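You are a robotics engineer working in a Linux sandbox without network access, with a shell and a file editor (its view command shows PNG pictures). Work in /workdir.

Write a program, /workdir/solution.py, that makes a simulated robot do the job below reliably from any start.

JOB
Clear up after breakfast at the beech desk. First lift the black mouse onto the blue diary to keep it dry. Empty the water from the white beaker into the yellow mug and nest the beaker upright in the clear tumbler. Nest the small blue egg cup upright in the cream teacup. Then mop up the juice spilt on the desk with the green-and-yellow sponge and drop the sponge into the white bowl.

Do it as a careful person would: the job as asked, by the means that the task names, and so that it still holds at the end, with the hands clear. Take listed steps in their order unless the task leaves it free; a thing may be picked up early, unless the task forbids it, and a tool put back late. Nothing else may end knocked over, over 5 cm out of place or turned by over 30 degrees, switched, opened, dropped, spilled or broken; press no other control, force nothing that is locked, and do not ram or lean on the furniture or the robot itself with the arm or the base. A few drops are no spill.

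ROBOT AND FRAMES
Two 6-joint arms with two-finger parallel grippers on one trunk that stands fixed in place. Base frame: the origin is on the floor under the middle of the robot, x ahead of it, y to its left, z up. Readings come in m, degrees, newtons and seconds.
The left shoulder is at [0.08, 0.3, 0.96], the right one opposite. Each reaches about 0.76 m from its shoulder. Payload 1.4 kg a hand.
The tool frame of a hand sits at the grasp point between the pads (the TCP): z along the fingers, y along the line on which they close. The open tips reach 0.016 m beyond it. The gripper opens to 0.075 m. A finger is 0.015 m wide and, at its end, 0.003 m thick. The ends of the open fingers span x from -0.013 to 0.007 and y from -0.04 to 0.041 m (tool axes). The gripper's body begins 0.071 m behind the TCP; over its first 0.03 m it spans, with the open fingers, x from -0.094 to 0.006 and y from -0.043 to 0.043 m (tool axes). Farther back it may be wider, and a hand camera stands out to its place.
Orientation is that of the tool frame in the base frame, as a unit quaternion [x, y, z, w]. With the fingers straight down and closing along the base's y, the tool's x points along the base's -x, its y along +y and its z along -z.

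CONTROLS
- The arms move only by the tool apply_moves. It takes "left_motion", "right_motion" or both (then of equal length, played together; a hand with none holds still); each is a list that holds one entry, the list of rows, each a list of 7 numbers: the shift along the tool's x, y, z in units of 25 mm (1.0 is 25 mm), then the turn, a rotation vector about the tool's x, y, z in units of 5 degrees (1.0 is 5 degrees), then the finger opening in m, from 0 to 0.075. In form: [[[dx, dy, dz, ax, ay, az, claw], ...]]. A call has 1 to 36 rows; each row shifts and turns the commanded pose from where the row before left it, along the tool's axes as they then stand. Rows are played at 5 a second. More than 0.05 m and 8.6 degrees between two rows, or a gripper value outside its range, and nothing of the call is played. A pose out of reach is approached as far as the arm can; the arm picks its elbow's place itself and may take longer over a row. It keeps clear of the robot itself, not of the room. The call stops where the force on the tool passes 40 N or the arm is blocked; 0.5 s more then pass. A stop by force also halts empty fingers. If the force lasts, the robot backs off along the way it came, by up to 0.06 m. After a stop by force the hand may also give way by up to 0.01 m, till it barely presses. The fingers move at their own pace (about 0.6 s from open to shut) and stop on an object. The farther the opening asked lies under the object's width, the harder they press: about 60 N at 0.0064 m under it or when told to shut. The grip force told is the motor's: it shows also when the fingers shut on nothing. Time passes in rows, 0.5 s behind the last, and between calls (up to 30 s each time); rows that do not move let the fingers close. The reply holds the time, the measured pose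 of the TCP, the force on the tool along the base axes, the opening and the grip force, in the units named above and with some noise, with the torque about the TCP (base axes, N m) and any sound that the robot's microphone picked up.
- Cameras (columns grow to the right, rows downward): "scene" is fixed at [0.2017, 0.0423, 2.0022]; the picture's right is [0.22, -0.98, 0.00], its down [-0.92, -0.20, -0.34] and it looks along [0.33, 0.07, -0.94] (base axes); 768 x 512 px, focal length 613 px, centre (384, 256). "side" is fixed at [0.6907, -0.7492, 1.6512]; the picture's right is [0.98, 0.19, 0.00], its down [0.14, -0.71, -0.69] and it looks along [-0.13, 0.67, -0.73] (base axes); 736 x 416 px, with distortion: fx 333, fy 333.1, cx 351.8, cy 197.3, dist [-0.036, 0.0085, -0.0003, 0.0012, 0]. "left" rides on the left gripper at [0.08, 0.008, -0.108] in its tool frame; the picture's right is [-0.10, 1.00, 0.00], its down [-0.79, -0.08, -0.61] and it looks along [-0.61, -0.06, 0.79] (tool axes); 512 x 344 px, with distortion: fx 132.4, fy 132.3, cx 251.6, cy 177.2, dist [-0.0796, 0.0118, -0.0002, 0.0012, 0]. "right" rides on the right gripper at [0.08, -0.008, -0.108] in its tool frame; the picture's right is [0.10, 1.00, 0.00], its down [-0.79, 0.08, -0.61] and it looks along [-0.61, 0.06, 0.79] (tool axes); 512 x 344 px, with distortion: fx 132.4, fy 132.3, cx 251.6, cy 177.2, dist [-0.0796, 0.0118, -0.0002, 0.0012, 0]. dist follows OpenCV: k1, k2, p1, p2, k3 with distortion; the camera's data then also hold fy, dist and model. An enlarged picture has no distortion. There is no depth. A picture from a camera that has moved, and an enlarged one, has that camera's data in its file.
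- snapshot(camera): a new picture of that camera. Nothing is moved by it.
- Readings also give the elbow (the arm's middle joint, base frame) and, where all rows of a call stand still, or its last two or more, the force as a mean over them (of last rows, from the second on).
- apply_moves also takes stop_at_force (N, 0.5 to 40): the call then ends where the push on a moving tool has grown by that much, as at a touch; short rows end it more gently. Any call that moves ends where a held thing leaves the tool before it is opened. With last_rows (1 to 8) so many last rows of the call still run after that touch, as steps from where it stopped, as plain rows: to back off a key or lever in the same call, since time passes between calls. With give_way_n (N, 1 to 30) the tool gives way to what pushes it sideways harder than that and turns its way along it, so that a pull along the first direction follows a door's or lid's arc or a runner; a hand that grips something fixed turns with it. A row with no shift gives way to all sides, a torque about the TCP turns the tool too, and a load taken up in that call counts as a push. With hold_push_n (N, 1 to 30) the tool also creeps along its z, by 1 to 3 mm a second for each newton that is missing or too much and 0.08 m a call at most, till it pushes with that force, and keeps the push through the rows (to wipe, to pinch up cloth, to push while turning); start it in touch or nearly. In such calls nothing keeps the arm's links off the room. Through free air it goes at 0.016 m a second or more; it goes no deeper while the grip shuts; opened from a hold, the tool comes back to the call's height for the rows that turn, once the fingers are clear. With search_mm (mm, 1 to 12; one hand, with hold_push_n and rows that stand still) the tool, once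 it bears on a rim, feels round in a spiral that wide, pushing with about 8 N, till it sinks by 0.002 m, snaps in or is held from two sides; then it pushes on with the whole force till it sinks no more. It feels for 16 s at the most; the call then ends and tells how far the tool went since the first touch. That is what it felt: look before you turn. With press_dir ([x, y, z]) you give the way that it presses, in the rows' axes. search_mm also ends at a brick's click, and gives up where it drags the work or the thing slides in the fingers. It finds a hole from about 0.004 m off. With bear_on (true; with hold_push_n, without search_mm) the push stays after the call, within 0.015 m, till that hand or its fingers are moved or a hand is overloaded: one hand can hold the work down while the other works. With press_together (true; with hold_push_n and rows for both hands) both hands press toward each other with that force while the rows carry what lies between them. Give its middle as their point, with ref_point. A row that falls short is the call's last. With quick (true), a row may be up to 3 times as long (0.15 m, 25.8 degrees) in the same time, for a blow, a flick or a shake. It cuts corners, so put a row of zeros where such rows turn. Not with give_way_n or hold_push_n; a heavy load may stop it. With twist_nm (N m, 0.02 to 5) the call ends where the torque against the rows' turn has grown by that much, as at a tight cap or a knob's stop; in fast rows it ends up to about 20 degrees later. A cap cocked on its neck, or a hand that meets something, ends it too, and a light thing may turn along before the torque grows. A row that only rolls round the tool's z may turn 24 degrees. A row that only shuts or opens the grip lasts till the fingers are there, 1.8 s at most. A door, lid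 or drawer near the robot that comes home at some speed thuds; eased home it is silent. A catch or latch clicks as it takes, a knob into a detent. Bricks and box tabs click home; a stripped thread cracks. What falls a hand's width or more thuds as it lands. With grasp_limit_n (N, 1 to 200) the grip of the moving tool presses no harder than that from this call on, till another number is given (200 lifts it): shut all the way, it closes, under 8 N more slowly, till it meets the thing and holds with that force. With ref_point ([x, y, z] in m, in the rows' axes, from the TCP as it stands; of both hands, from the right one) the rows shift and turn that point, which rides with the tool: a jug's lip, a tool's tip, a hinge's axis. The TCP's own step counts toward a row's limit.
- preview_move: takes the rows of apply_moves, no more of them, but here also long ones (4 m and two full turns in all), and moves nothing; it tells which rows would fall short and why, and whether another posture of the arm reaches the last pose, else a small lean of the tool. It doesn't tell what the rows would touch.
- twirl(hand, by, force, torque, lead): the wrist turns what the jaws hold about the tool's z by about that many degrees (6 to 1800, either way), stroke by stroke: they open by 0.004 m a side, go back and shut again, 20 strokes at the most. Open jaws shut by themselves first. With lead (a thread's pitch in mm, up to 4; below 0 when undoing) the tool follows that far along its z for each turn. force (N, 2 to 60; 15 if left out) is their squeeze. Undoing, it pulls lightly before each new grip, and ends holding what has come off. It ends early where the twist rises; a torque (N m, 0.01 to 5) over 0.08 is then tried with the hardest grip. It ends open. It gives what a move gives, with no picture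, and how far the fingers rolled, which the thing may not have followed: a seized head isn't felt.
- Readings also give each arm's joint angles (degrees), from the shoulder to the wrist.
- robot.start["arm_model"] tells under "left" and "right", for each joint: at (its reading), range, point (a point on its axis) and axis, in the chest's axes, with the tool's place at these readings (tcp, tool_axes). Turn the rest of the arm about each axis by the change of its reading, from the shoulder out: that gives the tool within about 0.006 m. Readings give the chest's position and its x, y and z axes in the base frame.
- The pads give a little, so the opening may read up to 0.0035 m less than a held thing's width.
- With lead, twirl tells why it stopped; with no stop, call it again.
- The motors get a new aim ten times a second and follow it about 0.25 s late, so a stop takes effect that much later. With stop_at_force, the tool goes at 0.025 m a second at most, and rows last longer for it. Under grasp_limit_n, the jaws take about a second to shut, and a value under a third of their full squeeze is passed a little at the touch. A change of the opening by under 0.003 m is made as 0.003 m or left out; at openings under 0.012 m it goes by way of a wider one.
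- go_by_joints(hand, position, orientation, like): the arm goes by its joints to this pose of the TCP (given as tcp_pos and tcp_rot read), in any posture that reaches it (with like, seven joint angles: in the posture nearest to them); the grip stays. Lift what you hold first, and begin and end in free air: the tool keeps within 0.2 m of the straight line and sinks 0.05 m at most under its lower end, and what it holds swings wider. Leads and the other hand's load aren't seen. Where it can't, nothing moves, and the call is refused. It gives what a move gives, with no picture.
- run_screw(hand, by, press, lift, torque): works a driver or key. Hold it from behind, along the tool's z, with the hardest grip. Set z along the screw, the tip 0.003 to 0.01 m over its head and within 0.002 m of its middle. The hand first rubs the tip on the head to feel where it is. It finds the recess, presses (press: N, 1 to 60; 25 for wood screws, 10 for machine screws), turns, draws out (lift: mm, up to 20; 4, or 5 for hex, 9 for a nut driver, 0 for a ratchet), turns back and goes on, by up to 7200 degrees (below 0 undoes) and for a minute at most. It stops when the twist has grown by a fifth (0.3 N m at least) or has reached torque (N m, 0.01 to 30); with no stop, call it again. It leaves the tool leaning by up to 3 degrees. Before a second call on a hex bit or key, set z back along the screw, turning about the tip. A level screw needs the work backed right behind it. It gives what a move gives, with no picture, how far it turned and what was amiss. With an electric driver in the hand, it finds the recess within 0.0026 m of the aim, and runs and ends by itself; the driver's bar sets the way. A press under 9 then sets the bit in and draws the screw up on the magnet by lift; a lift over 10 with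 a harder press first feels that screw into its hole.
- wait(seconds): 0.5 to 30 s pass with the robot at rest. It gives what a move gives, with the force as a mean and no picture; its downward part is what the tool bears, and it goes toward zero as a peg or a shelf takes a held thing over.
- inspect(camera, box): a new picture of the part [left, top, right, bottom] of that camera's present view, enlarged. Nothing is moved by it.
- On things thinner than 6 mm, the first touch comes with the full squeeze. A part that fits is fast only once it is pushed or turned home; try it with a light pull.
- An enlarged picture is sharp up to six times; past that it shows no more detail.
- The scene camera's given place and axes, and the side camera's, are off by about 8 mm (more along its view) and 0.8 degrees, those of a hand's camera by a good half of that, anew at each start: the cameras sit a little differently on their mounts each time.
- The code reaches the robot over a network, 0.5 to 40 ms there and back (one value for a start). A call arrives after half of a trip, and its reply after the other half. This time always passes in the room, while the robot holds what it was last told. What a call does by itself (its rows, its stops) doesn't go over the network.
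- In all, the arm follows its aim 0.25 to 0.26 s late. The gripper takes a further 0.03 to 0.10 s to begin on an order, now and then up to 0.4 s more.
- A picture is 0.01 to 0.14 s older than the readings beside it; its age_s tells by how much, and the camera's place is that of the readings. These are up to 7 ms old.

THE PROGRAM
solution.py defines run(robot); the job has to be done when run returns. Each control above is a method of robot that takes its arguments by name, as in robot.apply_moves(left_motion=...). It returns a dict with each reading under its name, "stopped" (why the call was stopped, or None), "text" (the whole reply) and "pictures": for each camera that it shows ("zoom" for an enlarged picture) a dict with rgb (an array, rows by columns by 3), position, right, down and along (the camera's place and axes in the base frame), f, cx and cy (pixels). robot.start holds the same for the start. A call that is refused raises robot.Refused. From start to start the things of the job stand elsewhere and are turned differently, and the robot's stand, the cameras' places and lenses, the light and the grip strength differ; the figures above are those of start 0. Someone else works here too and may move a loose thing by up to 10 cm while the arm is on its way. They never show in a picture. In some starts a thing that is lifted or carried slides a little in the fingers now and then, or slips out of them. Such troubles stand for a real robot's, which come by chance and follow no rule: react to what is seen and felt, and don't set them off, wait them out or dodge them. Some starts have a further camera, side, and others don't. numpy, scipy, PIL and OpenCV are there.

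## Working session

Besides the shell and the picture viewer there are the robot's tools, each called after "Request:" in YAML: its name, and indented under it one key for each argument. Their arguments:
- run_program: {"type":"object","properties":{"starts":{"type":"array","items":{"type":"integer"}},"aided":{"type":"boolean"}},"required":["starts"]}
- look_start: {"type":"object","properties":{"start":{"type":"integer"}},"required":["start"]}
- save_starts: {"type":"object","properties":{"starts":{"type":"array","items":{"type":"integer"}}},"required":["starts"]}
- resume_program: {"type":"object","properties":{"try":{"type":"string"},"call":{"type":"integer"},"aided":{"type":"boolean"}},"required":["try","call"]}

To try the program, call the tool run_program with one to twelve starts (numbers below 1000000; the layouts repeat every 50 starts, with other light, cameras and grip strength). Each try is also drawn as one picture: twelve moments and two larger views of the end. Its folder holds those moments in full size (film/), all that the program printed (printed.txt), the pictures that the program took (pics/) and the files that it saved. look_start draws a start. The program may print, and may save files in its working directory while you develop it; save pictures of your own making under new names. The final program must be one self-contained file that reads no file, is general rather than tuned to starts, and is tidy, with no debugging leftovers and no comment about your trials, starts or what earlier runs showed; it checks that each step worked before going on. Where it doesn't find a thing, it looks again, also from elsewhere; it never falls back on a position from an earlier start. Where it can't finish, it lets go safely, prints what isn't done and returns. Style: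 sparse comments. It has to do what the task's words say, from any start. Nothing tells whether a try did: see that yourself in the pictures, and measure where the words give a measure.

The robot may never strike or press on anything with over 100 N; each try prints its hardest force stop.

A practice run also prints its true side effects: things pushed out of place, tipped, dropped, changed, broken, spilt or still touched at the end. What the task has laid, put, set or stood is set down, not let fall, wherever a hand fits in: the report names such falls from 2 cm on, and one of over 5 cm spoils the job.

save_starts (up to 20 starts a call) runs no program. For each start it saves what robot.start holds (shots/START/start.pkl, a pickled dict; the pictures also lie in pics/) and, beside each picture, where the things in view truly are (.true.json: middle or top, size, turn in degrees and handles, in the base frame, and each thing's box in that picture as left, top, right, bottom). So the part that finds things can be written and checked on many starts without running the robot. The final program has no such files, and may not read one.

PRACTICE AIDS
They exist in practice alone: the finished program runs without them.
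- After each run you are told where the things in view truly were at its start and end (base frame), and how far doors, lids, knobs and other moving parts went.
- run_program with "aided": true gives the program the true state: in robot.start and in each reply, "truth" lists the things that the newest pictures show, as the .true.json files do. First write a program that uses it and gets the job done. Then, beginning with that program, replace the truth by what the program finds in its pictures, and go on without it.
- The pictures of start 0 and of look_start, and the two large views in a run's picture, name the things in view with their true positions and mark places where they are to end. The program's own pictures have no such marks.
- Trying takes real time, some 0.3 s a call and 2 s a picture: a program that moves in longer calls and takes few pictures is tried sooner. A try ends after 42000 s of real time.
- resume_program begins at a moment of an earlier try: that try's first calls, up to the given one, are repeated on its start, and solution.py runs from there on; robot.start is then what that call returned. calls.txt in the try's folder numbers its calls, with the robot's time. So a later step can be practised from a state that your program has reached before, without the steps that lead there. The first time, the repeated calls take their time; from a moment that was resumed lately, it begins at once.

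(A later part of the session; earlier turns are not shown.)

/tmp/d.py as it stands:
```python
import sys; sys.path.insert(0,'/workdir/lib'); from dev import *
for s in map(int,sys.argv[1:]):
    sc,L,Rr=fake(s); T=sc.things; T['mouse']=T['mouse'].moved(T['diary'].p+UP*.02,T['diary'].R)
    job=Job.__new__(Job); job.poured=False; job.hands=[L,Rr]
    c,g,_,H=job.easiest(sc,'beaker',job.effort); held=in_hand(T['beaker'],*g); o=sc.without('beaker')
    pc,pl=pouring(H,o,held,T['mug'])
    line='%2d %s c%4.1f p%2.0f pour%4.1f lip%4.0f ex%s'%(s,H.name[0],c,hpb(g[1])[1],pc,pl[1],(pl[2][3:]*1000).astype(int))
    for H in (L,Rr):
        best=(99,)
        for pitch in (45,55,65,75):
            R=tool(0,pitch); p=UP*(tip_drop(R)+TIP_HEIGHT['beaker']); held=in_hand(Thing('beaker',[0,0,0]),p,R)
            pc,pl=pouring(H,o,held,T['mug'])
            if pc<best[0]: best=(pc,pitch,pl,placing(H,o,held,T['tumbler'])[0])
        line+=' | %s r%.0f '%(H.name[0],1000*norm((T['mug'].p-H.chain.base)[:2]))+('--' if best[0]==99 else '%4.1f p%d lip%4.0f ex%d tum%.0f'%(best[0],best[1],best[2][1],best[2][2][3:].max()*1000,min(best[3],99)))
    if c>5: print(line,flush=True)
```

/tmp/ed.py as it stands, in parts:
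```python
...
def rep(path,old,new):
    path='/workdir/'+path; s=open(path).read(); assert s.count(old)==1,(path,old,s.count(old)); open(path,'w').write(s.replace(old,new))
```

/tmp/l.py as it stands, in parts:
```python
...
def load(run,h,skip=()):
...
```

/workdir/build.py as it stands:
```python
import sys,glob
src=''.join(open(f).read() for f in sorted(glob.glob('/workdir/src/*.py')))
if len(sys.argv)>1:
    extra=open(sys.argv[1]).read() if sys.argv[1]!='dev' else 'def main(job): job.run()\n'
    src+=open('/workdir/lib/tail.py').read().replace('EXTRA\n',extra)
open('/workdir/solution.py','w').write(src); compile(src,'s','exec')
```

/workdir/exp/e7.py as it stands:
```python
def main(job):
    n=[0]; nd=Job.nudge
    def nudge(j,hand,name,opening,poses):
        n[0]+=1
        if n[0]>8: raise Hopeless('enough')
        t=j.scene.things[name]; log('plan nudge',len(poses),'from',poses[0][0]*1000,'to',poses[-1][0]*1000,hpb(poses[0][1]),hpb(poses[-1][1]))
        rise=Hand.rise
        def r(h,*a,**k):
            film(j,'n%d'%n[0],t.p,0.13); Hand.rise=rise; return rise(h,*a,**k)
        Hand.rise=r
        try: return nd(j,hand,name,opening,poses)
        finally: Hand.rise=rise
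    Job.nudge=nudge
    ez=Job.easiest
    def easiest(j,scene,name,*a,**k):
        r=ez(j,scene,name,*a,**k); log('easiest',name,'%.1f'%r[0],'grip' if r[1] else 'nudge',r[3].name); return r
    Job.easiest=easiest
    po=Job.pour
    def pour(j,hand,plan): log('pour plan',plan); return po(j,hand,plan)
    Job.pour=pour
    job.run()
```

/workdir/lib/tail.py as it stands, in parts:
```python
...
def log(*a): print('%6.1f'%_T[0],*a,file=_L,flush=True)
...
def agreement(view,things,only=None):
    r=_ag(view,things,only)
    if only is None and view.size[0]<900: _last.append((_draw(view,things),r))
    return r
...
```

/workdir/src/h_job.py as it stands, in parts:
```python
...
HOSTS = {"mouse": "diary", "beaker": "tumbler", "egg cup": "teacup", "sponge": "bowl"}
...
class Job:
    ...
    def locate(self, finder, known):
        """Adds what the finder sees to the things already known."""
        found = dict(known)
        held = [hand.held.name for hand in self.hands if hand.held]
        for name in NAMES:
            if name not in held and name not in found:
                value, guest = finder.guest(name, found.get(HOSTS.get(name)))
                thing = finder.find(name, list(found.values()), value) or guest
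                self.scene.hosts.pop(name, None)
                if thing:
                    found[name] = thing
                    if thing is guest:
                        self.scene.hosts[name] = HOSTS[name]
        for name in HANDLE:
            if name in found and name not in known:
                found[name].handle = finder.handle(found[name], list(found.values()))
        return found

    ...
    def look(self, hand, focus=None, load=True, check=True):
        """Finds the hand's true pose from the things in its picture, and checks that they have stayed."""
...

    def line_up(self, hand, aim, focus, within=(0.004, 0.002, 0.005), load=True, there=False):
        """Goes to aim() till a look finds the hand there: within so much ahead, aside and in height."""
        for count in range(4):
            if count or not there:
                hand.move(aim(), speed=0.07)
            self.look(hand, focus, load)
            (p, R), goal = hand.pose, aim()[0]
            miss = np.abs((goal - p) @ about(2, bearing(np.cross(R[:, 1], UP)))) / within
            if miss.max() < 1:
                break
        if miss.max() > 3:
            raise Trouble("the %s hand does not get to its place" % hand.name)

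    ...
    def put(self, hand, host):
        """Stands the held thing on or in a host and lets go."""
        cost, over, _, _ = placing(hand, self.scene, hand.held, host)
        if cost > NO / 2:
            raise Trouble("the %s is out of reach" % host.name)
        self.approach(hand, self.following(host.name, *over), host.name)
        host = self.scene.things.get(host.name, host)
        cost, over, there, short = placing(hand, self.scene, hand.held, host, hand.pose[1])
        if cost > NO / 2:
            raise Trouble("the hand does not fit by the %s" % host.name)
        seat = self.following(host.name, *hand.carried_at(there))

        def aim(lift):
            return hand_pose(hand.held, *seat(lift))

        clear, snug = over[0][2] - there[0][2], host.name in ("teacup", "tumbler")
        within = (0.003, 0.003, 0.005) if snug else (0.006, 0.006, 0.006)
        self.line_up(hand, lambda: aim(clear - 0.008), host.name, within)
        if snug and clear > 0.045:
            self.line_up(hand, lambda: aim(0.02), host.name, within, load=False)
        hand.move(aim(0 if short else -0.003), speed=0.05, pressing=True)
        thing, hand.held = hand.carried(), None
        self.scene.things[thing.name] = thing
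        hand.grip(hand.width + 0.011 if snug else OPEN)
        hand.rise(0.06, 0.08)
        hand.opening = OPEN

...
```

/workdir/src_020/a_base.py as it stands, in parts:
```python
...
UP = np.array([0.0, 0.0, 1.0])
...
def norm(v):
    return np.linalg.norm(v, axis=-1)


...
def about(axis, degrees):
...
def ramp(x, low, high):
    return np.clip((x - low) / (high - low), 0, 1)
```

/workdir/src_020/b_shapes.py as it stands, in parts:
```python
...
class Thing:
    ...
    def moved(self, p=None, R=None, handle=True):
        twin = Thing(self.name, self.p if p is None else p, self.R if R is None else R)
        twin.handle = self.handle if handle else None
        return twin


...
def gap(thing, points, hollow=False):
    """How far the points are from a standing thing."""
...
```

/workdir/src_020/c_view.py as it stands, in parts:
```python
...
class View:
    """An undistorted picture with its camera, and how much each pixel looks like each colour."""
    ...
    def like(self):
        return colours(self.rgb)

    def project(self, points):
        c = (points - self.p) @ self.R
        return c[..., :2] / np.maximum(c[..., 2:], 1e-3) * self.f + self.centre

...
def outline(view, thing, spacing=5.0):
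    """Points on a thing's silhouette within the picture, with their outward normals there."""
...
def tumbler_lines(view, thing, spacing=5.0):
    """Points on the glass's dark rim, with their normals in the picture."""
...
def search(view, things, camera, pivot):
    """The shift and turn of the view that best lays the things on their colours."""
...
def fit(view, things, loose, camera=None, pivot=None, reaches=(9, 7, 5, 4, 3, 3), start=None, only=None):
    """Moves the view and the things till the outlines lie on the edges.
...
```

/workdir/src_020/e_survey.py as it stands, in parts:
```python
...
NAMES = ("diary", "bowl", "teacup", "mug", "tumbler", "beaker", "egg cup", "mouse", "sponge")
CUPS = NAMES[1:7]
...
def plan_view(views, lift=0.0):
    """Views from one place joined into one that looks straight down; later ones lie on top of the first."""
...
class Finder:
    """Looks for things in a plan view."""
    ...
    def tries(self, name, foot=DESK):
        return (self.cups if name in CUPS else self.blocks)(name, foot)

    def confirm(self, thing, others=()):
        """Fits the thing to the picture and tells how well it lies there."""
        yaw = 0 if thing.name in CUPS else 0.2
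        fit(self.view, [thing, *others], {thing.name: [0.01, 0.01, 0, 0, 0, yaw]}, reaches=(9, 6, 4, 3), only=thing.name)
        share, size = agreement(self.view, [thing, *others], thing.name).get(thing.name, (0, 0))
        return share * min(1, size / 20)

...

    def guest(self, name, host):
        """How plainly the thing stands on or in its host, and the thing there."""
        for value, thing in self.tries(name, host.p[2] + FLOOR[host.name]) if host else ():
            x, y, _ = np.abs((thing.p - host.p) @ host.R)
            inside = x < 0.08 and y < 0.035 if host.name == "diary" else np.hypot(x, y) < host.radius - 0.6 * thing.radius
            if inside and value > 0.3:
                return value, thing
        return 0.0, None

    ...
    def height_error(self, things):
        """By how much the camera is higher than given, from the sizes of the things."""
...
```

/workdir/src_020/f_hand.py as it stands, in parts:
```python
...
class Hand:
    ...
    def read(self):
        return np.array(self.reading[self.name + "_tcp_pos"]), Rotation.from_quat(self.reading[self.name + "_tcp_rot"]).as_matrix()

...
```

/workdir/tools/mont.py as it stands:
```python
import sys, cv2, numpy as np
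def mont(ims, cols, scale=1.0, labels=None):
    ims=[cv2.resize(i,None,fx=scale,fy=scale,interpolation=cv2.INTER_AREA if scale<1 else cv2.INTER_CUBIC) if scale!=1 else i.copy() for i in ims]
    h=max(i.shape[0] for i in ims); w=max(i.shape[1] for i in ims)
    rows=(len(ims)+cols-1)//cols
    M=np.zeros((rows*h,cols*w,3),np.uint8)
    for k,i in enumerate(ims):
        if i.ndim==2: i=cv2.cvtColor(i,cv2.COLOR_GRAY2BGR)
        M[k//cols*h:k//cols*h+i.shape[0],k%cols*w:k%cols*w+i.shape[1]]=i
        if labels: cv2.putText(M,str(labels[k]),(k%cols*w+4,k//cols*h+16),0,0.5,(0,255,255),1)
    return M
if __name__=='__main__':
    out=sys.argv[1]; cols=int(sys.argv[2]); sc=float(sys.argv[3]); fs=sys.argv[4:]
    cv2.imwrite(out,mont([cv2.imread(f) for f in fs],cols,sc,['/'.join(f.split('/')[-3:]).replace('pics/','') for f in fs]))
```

View /workdir/view/a.png

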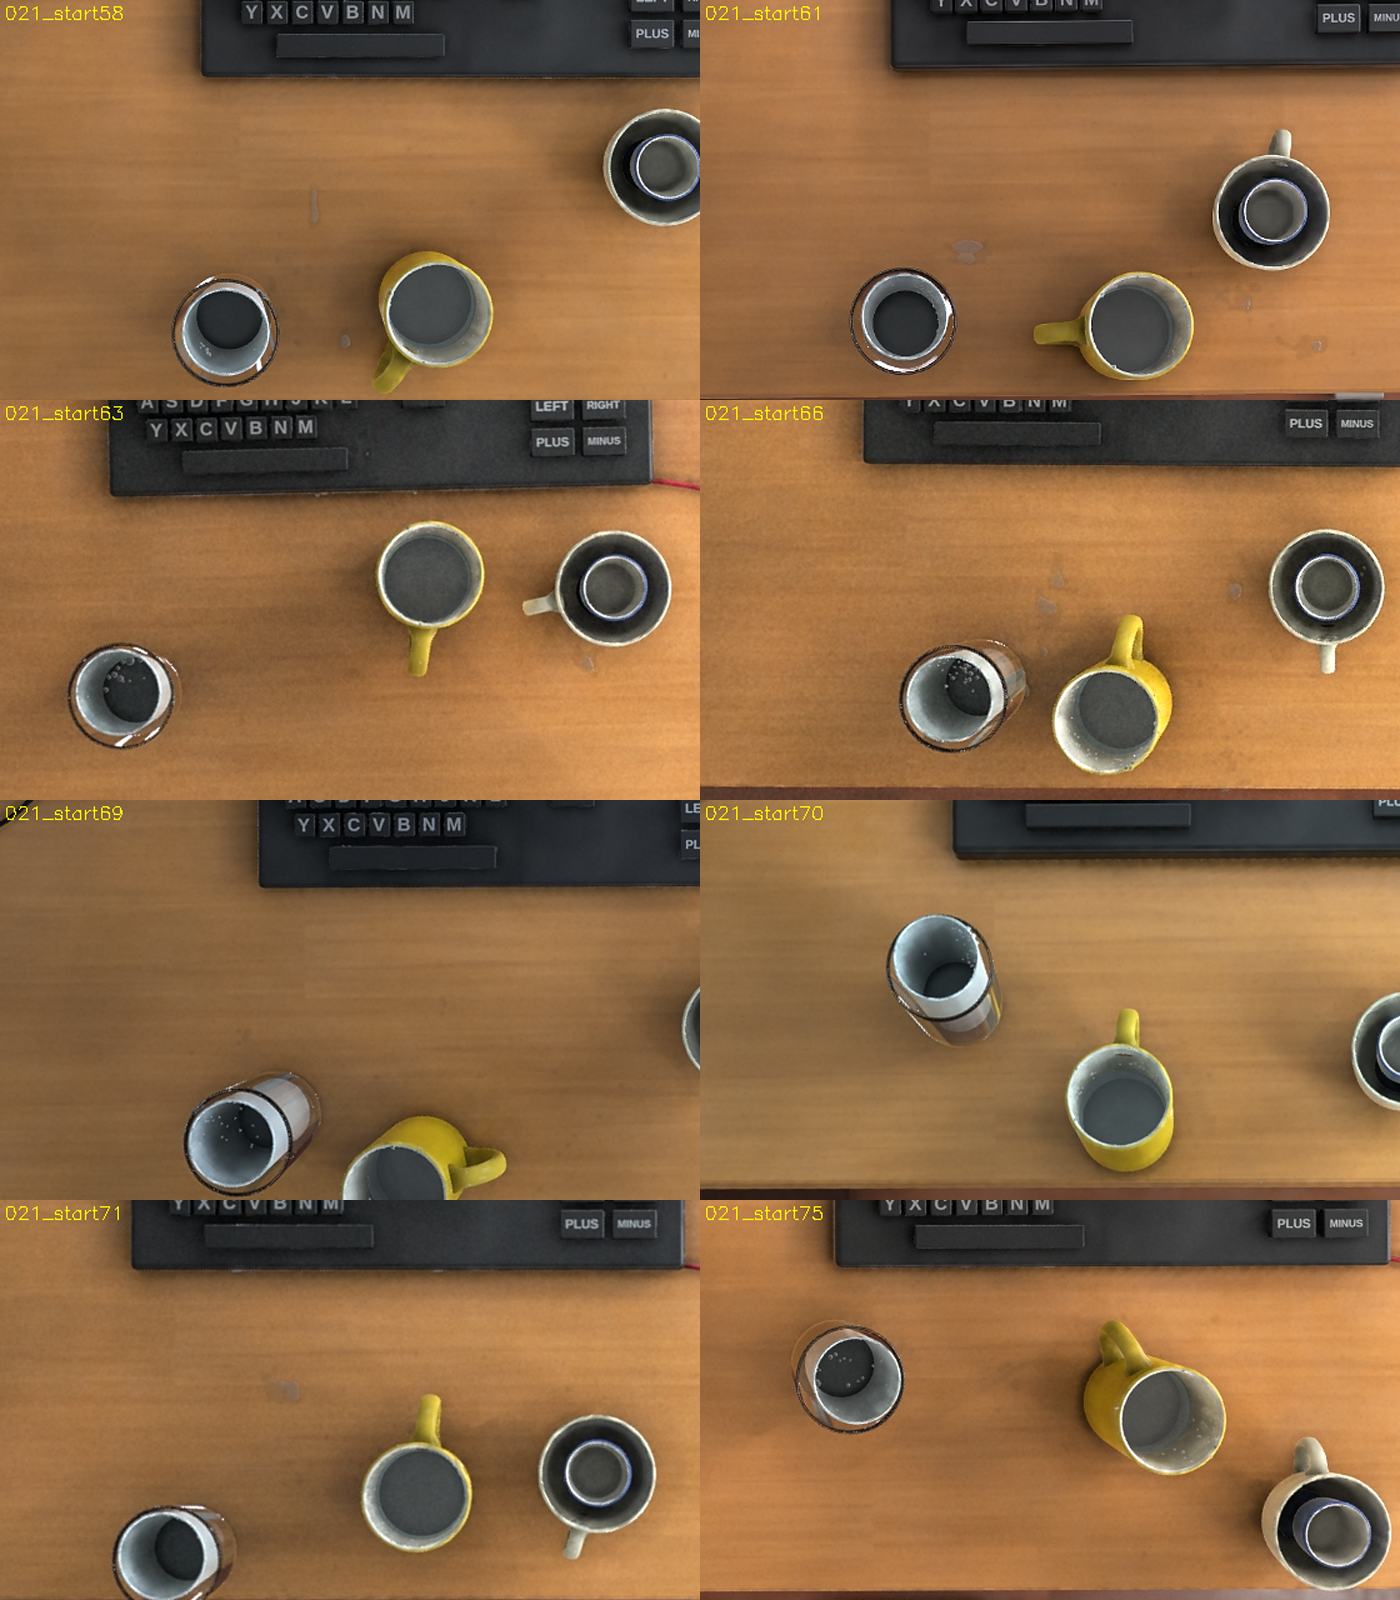

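```bash
cd /workdir; export OMP_NUM_THREADS=1; cat > lib/surv.py <<'E'
from dev import *
def surveys(run):
    "list of (time, views) of the overhead surveys of a run"
    pics=pickle.load(open('/workdir/runs/'+run+'/pics.pkl','rb')); out=[]
    for T,n,k,p,tr in pics:
        if 'scene' in p: out.append((T,[p['scene']]))
        elif k['camera']=='scene' and out and out[-1][0]==T and len(out[-1][1])<8: out[-1][1].append(p['zoom'])
    return out
E
python3 - <<'E'
import sys; sys.path.insert(0,'/workdir/lib')
from surv import *
S=surveys('021_start75'); ims=[]
for T,P in S[:3]+S[-3:]:
    v=plan_view([View(p) for p in P]); f=Finder(v)
    print(T,len(P),[(round(a,2),np.round(t.p[:2],3),t.yaw,round(f.confirm(t),2)) for a,t in f.tries('diary')])
    u=v.project(np.array([.525,-.437,.8])).astype(int); b=np.s_[max(u[1]-150,0):u[1]+150,u[0]-110:u[0]+110]
    ims.append(np.hstack([v.raw[b][...,::-1]*1.3,np.dstack([v.like['blue'][b]*255]*3)]))
    hsv=cv2.cvtColor(v.rgb/255,cv2.COLOR_RGB2HSV); print('  hsv',hsv[u[1]-80,u[0]],hsv[u[1]+80,u[0]])
cv2.imwrite('view/a.png',np.clip(np.hstack(ims[:3]),0,255).astype(np.uint8))
E
grep -A14 "== put left tumbler" runs/021_start69/log.txt | cut -c1-220; grep -B8 -A1 '!!' runs/021_start71/log.txt | cut -c1-220
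```

```text
3.7 7 [(0.59, array([ 0.526, -0.459]), 7.499999999999999, 0.91), (0.35, array([ 0.575, -0.451]), 172.5, 0.22), (0.34, array([ 0.477, -0.463]), 14.999999999999998, 0.51)]
  hsv [220.327   0.626   0.577] [220.007   0.598   0.582]
57.4 7 [(0.41, array([ 0.524, -0.443]), 7.499999999999999, 0.31), (0.35, array([ 0.467, -0.457]), 90.0, 0.18), (0.35, array([ 0.467, -0.508]), 90.0, 0.22)]
  hsv [220.374   0.622   0.475] [220.122   0.595   0.579]
111.1 7 [(0.41, array([ 0.524, -0.443]), 7.499999999999999, 0.35), (0.35, array([ 0.467, -0.457]), 90.0, 0.17), (0.35, array([ 0.467, -0.508]), 90.0, 0.21)]
  hsv [219.811   0.622   0.471] [220.283   0.596   0.578]
221.5 7 [(0.41, array([ 0.524, -0.445]), 7.499999999999999, 0.33), (0.35, array([ 0.467, -0.414]), 90.0, 0.32), (0.35, array([ 0.467, -0.465]), 90.0, 0.17)]
  hsv [220.553   0.619   0.477] [219.927   0.6     0.571]
273.9 7 [(0.41, array([ 0.524, -0.445]), 7.499999999999999, 0.32), (0.35, array([ 0.467, -0.414]), 90.0, 0.32), (0.35, array([ 0.467, -0.465]), 90.0, 0.17)]
  hsv [220.619   0.622   0.476] [220.007   0.606   0.57 ]
293.5 7 [(0.41, array([ 0.524, -0.445]), 7.499999999999999, 0.33), (0.35, array([ 0.467, -0.414]), 90.0, 0.31), (0.35, array([ 0.467, -0.465]), 90.0, 0.17)]
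  hsv [220.489   0.622   0.478] [220.017   0.598   0.576]
 101.7 == put left tumbler
 104.9   move l 2 [467.3 247.8 990. ] [-5.9 66.  -0.1] err [ 0.7 -0.1 -1.1] 0.7 F [-3.9 -0.2  0. ]
 104.9 look022 l d[-0.8 -2.3 -2.2] r[-0.3 -0.7  0. ] f[-1.2  2.5] held[-7.1 -0.3 76.7][-0.   0.4  0. ] w61.0 bea:0.96/64 mug:1.00/56 spo:0.75/42 tea:0.75/27 tum:0.65/52
 106.4   move l 1 [505.8 245.2 979.4] [-5.9 66.  -0.1] err [ 0.3 -0.7  2.2] 0.8 F [-4.2 -0.5 -0.7]
 106.4 look023 l d[-0.6  0.   1.1] r[ 0.1  0.1 -0.1] f[ 0.4 -0.5] held[-7.1 -0.3 77.1][ 0.  -0.2 -0.1] w61.0 bea:0.98/65 mug:0.98/43 spo:0.70/57 tea:0.84/20 tum:0.75/67
 107.7   move l 1 [506.7 244.1 971.1] [-6.  66.1 -0.1] err [-0.5 -0.4  0.4] 0.3 F [-0.6  0.4  2.1]
 107.7 look024 l d[ 0.1  1.3 -0.6] r[ 0.  -0.2  0.3] f[-0.5  0. ] held[-7.3 -0.3 76.5][ 0.  -0.3 -0.1] w61.0 bea:0.94/65 mug:0.96/46 spo:0.73/52 tea:0.72/18 tum:0.63/60
 110.0   move l 1 [505.9 244.1 914.5] [-6.  65.8 -0. ] err [-1.  -1.3  0. ] 0.2 F [-0.7  0.3  1.9]
 110.0 look025 l d[0.8 2.3 2.2] r[-0.5  0.2 -0.5] f[0. 0.] held[-7.3 -0.3 76.5][0. 0. 0.] w61.0 mug:0.83/71 spo:0.82/38
 111.6   move l 1 [505.9 244.1 894.5] [-6.  65.8 -0. ] err [-1.4  0.2 -0.9] 0.4 F [2.6 0.  0.5]
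 113.7   grip l 72.0 -> 72.1 F 0.1
 115.6   move l 1 [505.7 244.4 955.2] [-6.1 65.7 -0.1] err [1.2 0.9 5.4] 1.3 F [ 0.5 -0.5 -2. ]
 118.1   move l 3 [300. 300. 960.] [-0. 15.  0.] err [ 0.7  0.6 -0.4] 0.5 F [-1.4 -0.7 -0.2]
 118.1 survey026 ['beaker', 'mouse'] wet 853 missing [] dia(510,-398,4) bow(594,626) tea(598,-132) mug(481,122) tum(520,238) bea(521,242) egg(474,-216) mou(519,-396,15) spo(644,323,159)
 118.1 easiest egg cup 0.3 grip right
 102.5 == put left tumbler
 106.7   move l 2 [446.  173.5 990. ] [-18.1  55.7   0.5] err [ 0.8 -0.8  5. ] 0.8 F [ 3.2  0.2 -0.2]
 106.7 look022 l d[-3.8 -1.6 -0.1] r[0.6 0.3 0.2] f[-0.8  0.5] held[-9.6  0.4 77.3][ 0.  -3.3  0. ] w60.9 bea:0.98/54 mug:0.79/34 bow:0.89/22 spo:0.81/44 egg:0.92/26 mou:0.83/20 dia:0.80/23 tum:1.00/53
 108.2   move l 1 [483.1 161.5 981.2] [-18.1  55.7   0.5] err [-2.  -0.6 -3.2] 0.7 F [-5.7  0.3 -0.8]
 108.2 look023 l d[-0.8 -1.2  0.5] r[ 0.   0.1 -0.2] f[-0.   0.7] held[-9.5  0.5 77.3][-0.  -0.4  0.1] w60.9 bea:0.99/54 mug:0.85/40 spo:0.80/55 egg:0.92/30 mou:0.81/22 tum:0.97/62
 109.6   move l 1 [481.8 163.4 971.3] [-18.1  52.1   0.4] err [-0.1  0.6  0.6] 0.4 F [-0.4  0.3 -0.3]
 109.6 look024 l d[0.2 0.  0.4] r[-0.  -0.1 -0. ] f[ 0.1 -0.5] held[-9.4  0.7 77.1][-0.1  0.1  0.1] w60.9 bea:0.98/54 mug:0.92/38 spo:0.79/51 egg:0.87/29 mou:0.82/22 tum:0.96/57
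 111.7   move l 1 [482.1 163.  918.1] [-18.   52.2   0.2] err [-1.4  1.   0.4] 0.2 F [-0.4 -0.6  0.8]
 111.7 !! Trouble the tumbler is not where it was
 111.7 look025 l d[ 0.9  1.  -0.5] r[-0.2  0.1  0.2] f[0. 0.] held[-9.4  0.7 77.1][0. 0. 0.] w60.9 mug:0.69/36 spo:0.89/46 egg:0.74/27 mou:0.89/19 tum:0.47/30
```

View /workdir/view/a.png

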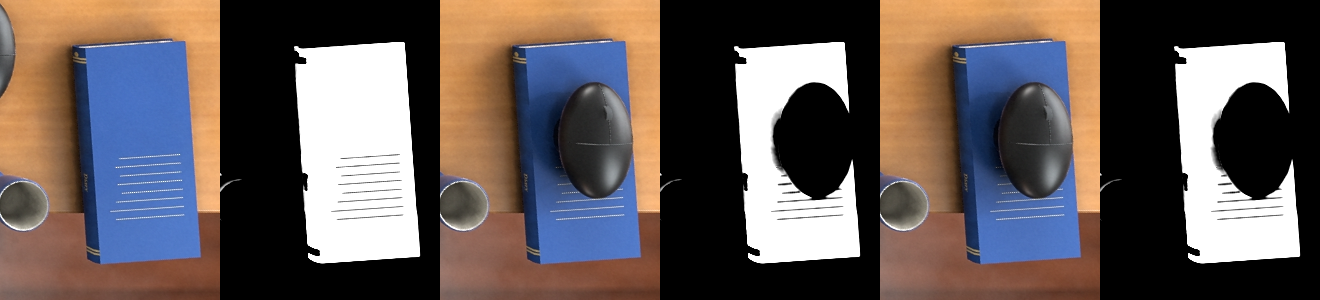

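```bash
cd /workdir; export OMP_NUM_THREADS=1; python3 tools/mont.py view/a.png 2 1.5 runs/021_start69/look02[2345].jpg; grep " survey" runs/021_start69/log.txt | cut -c1-200
```

```text
   3.7 survey001 [] wet 851 missing [] dia(510,-398,4) bow(594,626) tea(598,-132) mug(481,121) tum(514,242) bea(641,187) egg(474,-216) mou(586,-232,7) spo(644,323,159)
  51.8 survey012 ['mouse'] wet 851 missing [] dia(510,-398,4) bow(594,626) tea(598,-132) mug(481,122) tum(514,242) bea(641,187) egg(474,-216) mou(519,-396,15) spo(644,323,159)
 118.1 survey026 ['beaker', 'mouse'] wet 853 missing [] dia(510,-398,4) bow(594,626) tea(598,-132) mug(481,122) tum(520,238) bea(521,242) egg(474,-216) mou(519,-396,15) spo(644,323,159)
 150.9 survey036 ['beaker', 'egg cup', 'mouse'] wet 853 missing [] dia(510,-398,4) bow(594,626) tea(598,-132) mug(481,121) tum(520,238) bea(521,242) egg(598,-131) mou(519,-396,15) spo(644,323,159)
 203.8 survey045 ['beaker', 'egg cup', 'mouse'] wet 0 missing ['sponge'] dia(510,-398,4) bow(594,626) tea(598,-132) mug(481,122) tum(520,238) bea(521,242) egg(598,-131) mou(519,-396,15)
 225.4 survey049 ['beaker', 'egg cup', 'mouse', 'sponge'] wet 0 missing [] dia(510,-398,4) bow(594,626) tea(598,-132) mug(481,121) tum(520,238) bea(521,242) egg(598,-131) mou(519,-396,15) spo(593,624,
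```

View /workdir/view/a.png

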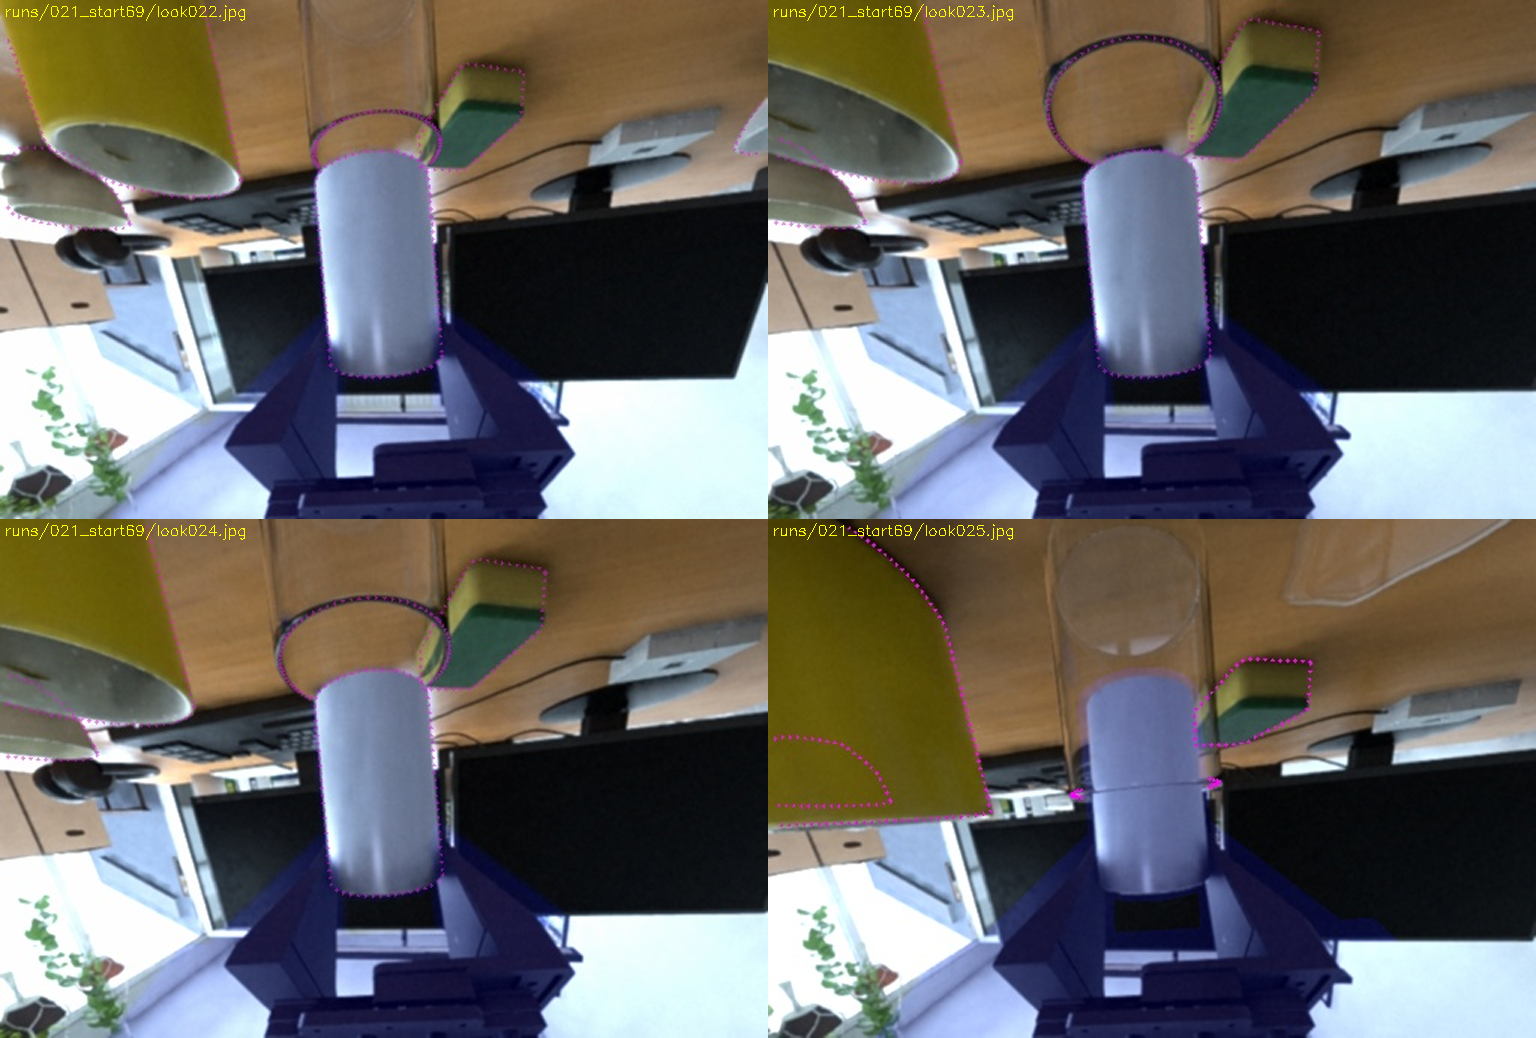

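```bash
cd /workdir; export OMP_NUM_THREADS=1; python3 - <<'E'
import sys; sys.path.insert(0,'/workdir/lib')
from ed import *
rep('src/e_survey.py','''        fit(self.view, [thing, *others], {thing.name: [0.01, 0.01, 0, 0, 0, yaw]}, reaches=(9, 6, 4, 3), only=thing.name)
''','''        reaches = (22, 15) * (thing.name == "diary") + (9, 6, 4, 3)
        fit(self.view, [thing, *others], {thing.name: [0.01, 0.01, 0, 0, 0, yaw]}, reaches=reaches, only=thing.name)
''')
rep('src/h_job.py','            self.look(hand, focus, load)\n','            self.look(hand, focus, load=not inside, check=not inside)\n')
rep('src/h_job.py','within=(0.004, 0.002, 0.005), load=True, there=False','within=(0.004, 0.002, 0.005), inside=False, there=False')
rep('src/h_job.py','host.name, within, load=False)','host.name, within, inside=True)')
E
cat > tools/margins.py <<'E'
"finder margins over the stored surveys: python3 tools/margins.py out.pkl runs..."
import sys,re; sys.path.insert(0,'/workdir/lib')
from surv import *
res=[]
for run in sys.argv[2:]:
    run=run.rstrip('/').split('/')[-1]; lift=None
    L={float(l.split()[0]):l for l in open('/workdir/runs/'+run+'/log.txt') if ' survey' in l}
    for T,P in surveys(run):
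        if T not in L: continue
        views=[View(p) for p in P]
        def locate(f,rec=None):
            found={}
            for name in NAMES:
                if name in('sponge','beaker') and "'%s'"%name in L[T].split('missing')[1].split(']')[0]: continue
                value,guest=f.guest(name,found.get(HOSTS.get(name))); others=list(found.values())
                c=sorted([(f.confirm(t,others)+.3*v,v,t) for v,t in f.tries(name) if v>value and all(gap(o,t.p+UP*.01)>.012 for o in others)],key=lambda x:-x[0])
                t=c[0][2] if c and c[0][0]>.62 else guest
                rest=[x[0] for x in c if t is None or norm(x[2].p-t.p)>.02]
                if t: found[name]=t
                if rec is not None: rec.append((run,T,name,'guest' if t and t is guest else 'desk' if t else 'none',value if t is guest and t else c[0][0] if c else 0,max(rest,default=0),None if t is None else t.p))
            return found
        if lift is None: f=Finder(plan_view(views)); lift=f.height_error(list(locate(f).values()))
        locate(Finder(plan_view(views,lift)),res)
    pickle.dump(res,open(sys.argv[1],'wb'))
E
(python3 tools/margins.py /tmp/m1.pkl runs/021_start* runs/017_start{1,10,17,2} > /tmp/m1.log 2>&1 &) ; timeout 560 python3 tools/margins.py /tmp/m2.pkl runs/020_start* runs/017_start{23,39,4,7}; cat /tmp/m1.log; pgrep -f margins
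```

```text
(no output)
```

```bash
cd /workdir; export OMP_NUM_THREADS=1; cat > tools/margins2.py <<'E'
import pickle,sys,numpy as np
R=sum((pickle.load(open(f,'rb')) for f in sys.argv[1:]),[]); print(len(R),len({r[0] for r in R}))
for name in ("diary", "bowl", "teacup", "mug", "tumbler", "beaker", "egg cup", "mouse", "sponge"):
    for kind in('desk','guest','none'):
        rr=sorted([r for r in R if r[2]==name and r[3]==kind],key=lambda r:r[4])
        if rr:
            seen=set(); low=[r for r in rr if not(r[0] in seen or seen.add(r[0]))][:4]; w=max(rr,key=lambda r:r[5]); d=min(rr,key=lambda r:r[4]-r[5])
            print('%-8s %-5s n%3d med %.2f low'%(name,kind,len(rr),rr[len(rr)//2][4]),' '.join('%.2f@%s/%.0f'%(r[4],r[0].replace('_start','.'),r[1]) for r in low),'| rival %.2f@%s/%.0f'%(w[5],w[0].replace('_start','.'),w[1]),'gap %.2f'%(d[4]-d[5]))
E
python3 tools/margins2.py /tmp/m1.pkl /tmp/m2.pkl
```

```text
1657 24
diary    desk  n187 med 1.12 low 0.89@017.23/208 0.91@021.75/189 0.95@020.0/152 0.99@020.14/139 | rival 0.81@021.69/4 gap 0.34
bowl     desk  n187 med 1.26 low 1.01@017.2/241 1.03@021.63/227 1.14@020.14/282 1.21@020.6/268 | rival 0.62@017.7/152 gap 0.65
teacup   desk  n187 med 1.26 low 1.05@017.23/246 1.05@021.75/274 1.16@020.18/166 1.19@020.24/120 | rival 0.78@017.2/120 gap 0.42
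mug      desk  n187 med 1.19 low 0.91@020.24/154 0.96@017.2/297 0.98@020.14/44 1.01@017.23/86 | rival 0.93@021.61/271 gap 0.19
tumbler  desk  n187 med 1.16 low 0.89@017.1/46 0.95@021.61/201 1.02@020.6/172 1.03@017.2/241 | rival 0.67@020.6/4 gap 0.38
beaker   desk  n 65 med 1.27 low 1.05@017.23/148 1.07@020.6/4 1.08@020.0/4 1.16@020.14/77 | rival 0.50@017.1/4 gap 0.62
beaker   guest n120 med 0.88 low 0.80@021.61/201 0.84@020.24/120 0.85@021.66/121 0.86@021.70/149 | rival 0.00@021.61/201 gap 0.80
egg cup  desk  n 95 med 1.20 low 1.09@017.2/4 1.13@021.75/189 1.14@020.6/119 1.14@017.10/173 | rival 0.72@020.14/4 gap 0.54
egg cup  guest n 92 med 0.65 low 0.62@020.6/151 0.62@020.24/154 0.63@017.23/277 0.63@021.75/274 | rival 0.00@020.6/151 gap 0.62
mouse    desk  n 37 med 1.21 low 0.80@020.18/4 1.11@021.75/4 1.12@020.24/4 1.15@017.23/86 | rival 0.84@017.10/44 gap 0.21
mouse    guest n150 med 0.70 low 0.66@017.1/175 0.67@017.2/216 0.68@021.70/173 0.68@020.22/227 | rival 0.00@017.1/175 gap 0.66
sponge   desk  n139 med 1.26 low 0.91@020.15/76 0.96@020.14/199 0.98@020.6/196 0.99@021.58/4 | rival 0.46@021.70/117 gap 0.57
sponge   guest n 24 med 0.85 low 0.79@021.70/246 0.80@017.2/317 0.81@017.1/332 0.81@017.4/272 | rival 0.00@021.70/246 gap 0.79
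```

```bash
cd /workdir; export OMP_NUM_THREADS=1; python3 - <<'E'
import sys; sys.path.insert(0,'/workdir/lib')
from surv import *
R=sum((pickle.load(open(f,'rb')) for f in ('/tmp/m1.pkl','/tmp/m2.pkl')),[]); ims=[]
for run,T0,name in (('020_start18',4,'mouse'),('020_start24',154,'mug'),('017_start23',208,'diary'),('017_start1',46,'tumbler'),('021_start61',271,'mug'),('017_start10',44,'mouse'),('020_start15',76,'sponge'),('021_start61',201,'tumbler')):
    T,P=min(surveys(run),key=lambda s:abs(s[0]-T0)); f=Finder(plan_view([View(p) for p in P]))
    c=sorted([(f.confirm(t)+.3*v,v,t) for v,t in f.tries(name)],key=lambda x:-x[0])[:2]; print(run,name,[(round(a,2),round(v,2)) for a,v,t in c])
    t=c[1 if (run,name) in(('021_start61','mug'),('017_start10','mouse')) else 0][2]; v=f.view
    im=np.clip(v.raw*1.3,0,255).astype(np.uint8)[...,::-1].copy()
    for u in v.project(tumbler_lines(v,t)[0] if name=='tumbler' else outline(v,t)[0]): cv2.circle(im,tuple(np.round(u*4).astype(int)),3,(255,0,255),-1,shift=2)
    u=v.project((t.p+t.top)/2); ims.append(cv2.resize(cv2.getRectSubPix(im,(240,240),tuple(map(float,u))),None,fx=1.4,fy=1.4))
cv2.imwrite('view/a.png',np.vstack([np.hstack(ims[:4]),np.hstack(ims[4:])]))
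E
```

```text
020_start18 mouse [(0.67, 0.7), (0.62, 0.65)]
020_start24 mug [(0.8, 0.64), (0.77, 0.65)]
017_start23 diary [(0.83, 0.44), (0.32, 0.33)]
017_start1 tumbler [(0.98, 0.94), (0.93, 0.82)]
021_start61 mug [(1.21, 0.94), (0.85, 0.66)]
017_start10 mouse [(1.23, 0.78), (0.67, 0.48)]
020_start15 sponge [(1.16, 0.91), (0.3, 0.27)]
021_start61 tumbler [(1.12, 0.94), (0.97, 0.81)]
```

View /workdir/view/a.png

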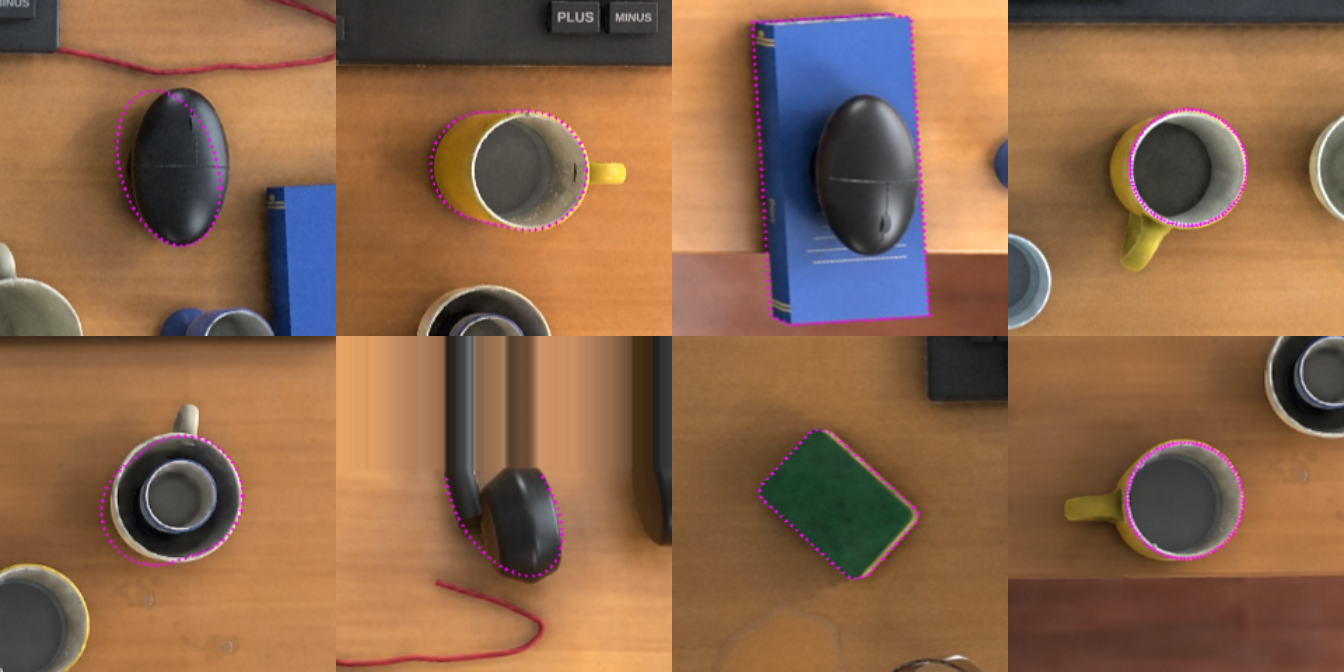

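```bash
cd /workdir; export OMP_NUM_THREADS=1; grep -n "confirm\|\.find(" src/*.py lib/*.py | cut -c1-120; python3 - <<'E'
import sys; sys.path.insert(0,'/workdir/lib')
s=open('src/e_survey.py').read()
a=s.index('    def confirm('); b=s.index('    def guest(')
s=s[:a]+'''    def confirm(self, rough, others):
        """Fits a thing to the picture, from other starts too if need be: how well it lies there, and the thing."""
        loose, best = {rough.name: [0.01, 0.01, 0, 0, 0, 0 if rough.name in CUPS else 0.2]}, (0.0, rough)
        for skew, wide in ((0, ()), (0, (22, 15)), (-12, (15,)), (12, (15,))):
            thing = rough.moved(R=about(2, skew) @ rough.R)
            fit(self.view, [thing, *others], loose, reaches=(*wide, 9, 6, 4, 3), only=thing.name)
            share, size = agreement(self.view, [thing, *others], thing.name).get(thing.name, (0, 0))
            best = max(best, (share * min(1, size / 20), thing), key=lambda pair: pair[0])
            if best[0] > 0.9 or rough.name in CUPS:
                break
        return best

    def find(self, name, others, to_beat, before):
        """The likeliest place of a thing that stands on the desk, apart from the others."""
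        best = 0.62, None
        for value, rough in self.tries(name):
            if value > to_beat and all(gap(other, rough.p + UP * 0.01) > 0.012 for other in others):
                share, thing = self.confirm(rough, others)
                stayed = before is not None and norm(before.p - thing.p) < 0.01
                score = share + 0.3 * value + 0.15 * stayed - 0.3 * ramp(thing.p[0], 0.75, 0.82)
                best = max(best, (score, thing), key=lambda pair: pair[0])
        return best[1]

'''+s[b:]
open('src/e_survey.py','w').write(s)
from ed import *
rep('src/h_job.py','finder.find(name, list(found.values()), value) or guest','finder.find(name, list(found.values()), value, self.scene.things.get(name)) or guest')
rep('tools/margins.py','c=sorted([(f.confirm(t,others)+.3*v,v,t) for v,t in f.tries(name) if v>value and all(gap(o,t.p+UP*.01)>.012 for o in others)],key=lambda x:-x[0])',
 'c=sorted([(s+.3*v-.3*ramp(t.p[0],.75,.82),v,t) for v,t0 in f.tries(name) if v>value and all(gap(o,t0.p+UP*.01)>.012 for o in others) for s,t in [f.confirm(t0,others)]],key=lambda x:-x[0])')
E
(python3 tools/margins.py /tmp/m1.pkl runs/021_start* runs/017_start{1,10,17,2} > /tmp/m1.log 2>&1 &) ; time timeout 570 python3 tools/margins.py /tmp/m2.pkl runs/020_start* runs/017_start{23,39,4,7}; cat /tmp/m1.log; sleep 5; pgrep -f margins;  python3 tools/margins2.py /tmp/m1.pkl /tmp/m2.pkl
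```

```text
src/e_survey.py:118:    def confirm(self, thing, others=()):
src/e_survey.py:128:        found = [(self.confirm(thing, others) + 0.3 * value, thing) for value, thing in self.tries(n
src/h_job.py:62:                thing = finder.find(name, list(found.values()), value) or guest
lib/dev.py:41:    found=[t for t in (F.find(n,[]) for n in ('mug','teacup','mouse','beaker','sponge')) if t and norm(t.p
1657 24
diary    desk  n187 med 1.12 low 0.89@017.23/369 0.96@020.0/176 0.98@021.75/294 0.99@020.14/199 | rival 0.81@021.69/4 gap 0.34
bowl     desk  n187 med 1.26 low 1.01@017.2/241 1.03@021.63/227 1.14@020.14/282 1.21@020.6/268 | rival 0.62@017.7/152 gap 0.65
teacup   desk  n187 med 1.26 low 1.10@021.75/294 1.11@017.23/246 1.16@020.18/166 1.19@020.24/120 | rival 0.79@021.58/205 gap 0.43
mug      desk  n187 med 1.19 low 0.90@020.24/4 0.96@017.2/216 0.98@020.14/44 1.01@017.23/62 | rival 0.93@021.61/271 gap 0.19
tumbler  desk  n187 med 1.16 low 0.89@017.1/46 0.95@021.61/201 1.02@020.6/172 1.03@017.2/241 | rival 0.66@017.17/4 gap 0.46
beaker   desk  n 65 med 1.27 low 1.05@017.23/148 1.07@020.6/4 1.08@020.0/4 1.16@020.14/77 | rival 0.50@017.1/4 gap 0.63
beaker   guest n120 med 0.88 low 0.80@021.61/201 0.84@020.24/120 0.85@021.66/121 0.86@021.70/149 | rival 0.00@021.61/201 gap 0.80
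egg cup  desk  n 95 med 1.20 low 1.09@017.2/4 1.14@020.6/52 1.14@017.10/173 1.15@021.75/189 | rival 0.72@020.14/4 gap 0.54
egg cup  guest n 92 med 0.65 low 0.62@020.6/151 0.62@020.24/154 0.63@017.23/277 0.63@021.75/222 | rival 0.00@020.6/151 gap 0.62
mouse    desk  n 37 med 1.21 low 1.11@021.75/4 1.12@020.24/4 1.15@017.23/86 1.17@020.14/4 | rival 0.57@021.75/4 gap 0.54
mouse    guest n150 med 0.70 low 0.66@017.1/175 0.67@017.2/216 0.68@021.70/173 0.68@020.22/227 | rival 0.00@017.1/175 gap 0.66
sponge   desk  n139 med 1.25 low 0.91@020.15/76 0.96@020.14/199 0.98@020.6/196 0.99@021.58/4 | rival 0.51@021.70/117 gap 0.57
sponge   guest n 24 med 0.85 low 0.79@021.70/246 0.80@017.2/317 0.81@017.1/332 0.81@017.4/272 | rival 0.00@021.70/246 gap 0.79
real	3m21.870s
user	3m18.242s
sys	0m1.979s
```

```bash
cd /workdir; export OMP_NUM_THREADS=1; sed -i "s/F.find(n,\[\])/F.find(n,[],0,None)/" lib/dev.py; python3 - <<'E'
import re,glob,numpy as np
for f in sorted(glob.glob('runs/02[01]_*/log.txt')):
    last=None; out=[]
    for l in open(f):
        m=re.search(r'== grasp \w+ (.*)',l)
        if m: name=m.group(1); last=None
        m=re.search(r'held\[([^\]]*)\]\[([^\]]*)\] w([\d.]+)',l)
        if m:
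            p,r=(np.array(m.group(i).split(),float) for i in(1,2))
            if last is not None and (np.linalg.norm(p-last)>4 or np.linalg.norm(r)>5): out.append('%s@%s %.0fmm %.0fdeg'%(name,l.split()[0],np.linalg.norm(p-last),np.linalg.norm(r)))
            last=p
    print(f.split('/')[1],out)
E
python3 build.py exp/e7.py
```

```text
020_start0 ['sponge@212.3 7mm 2deg']
020_start14 []
020_start15 ['mouse@63.0 7mm 8deg', 'egg cup@163.8 5mm 0deg', 'sponge@222.7 5mm 3deg']
020_start18 []
020_start22 ['mouse@59.2 5mm 4deg']
020_start24 ['mouse@42.9 12mm 10deg', 'mouse@45.0 6mm 5deg']
020_start26 []
020_start6 []
021_start58 []
021_start61 []
021_start63 []
021_start66 ['sponge@186.4 7mm 1deg']
021_start69 ['beaker@75.9 7mm 1deg', 'sponge@175.1 6mm 2deg']
021_start70 []
021_start71 ['beaker@76.1 5mm 1deg']
021_start75 ['sponge@247.1 5mm 3deg']
```

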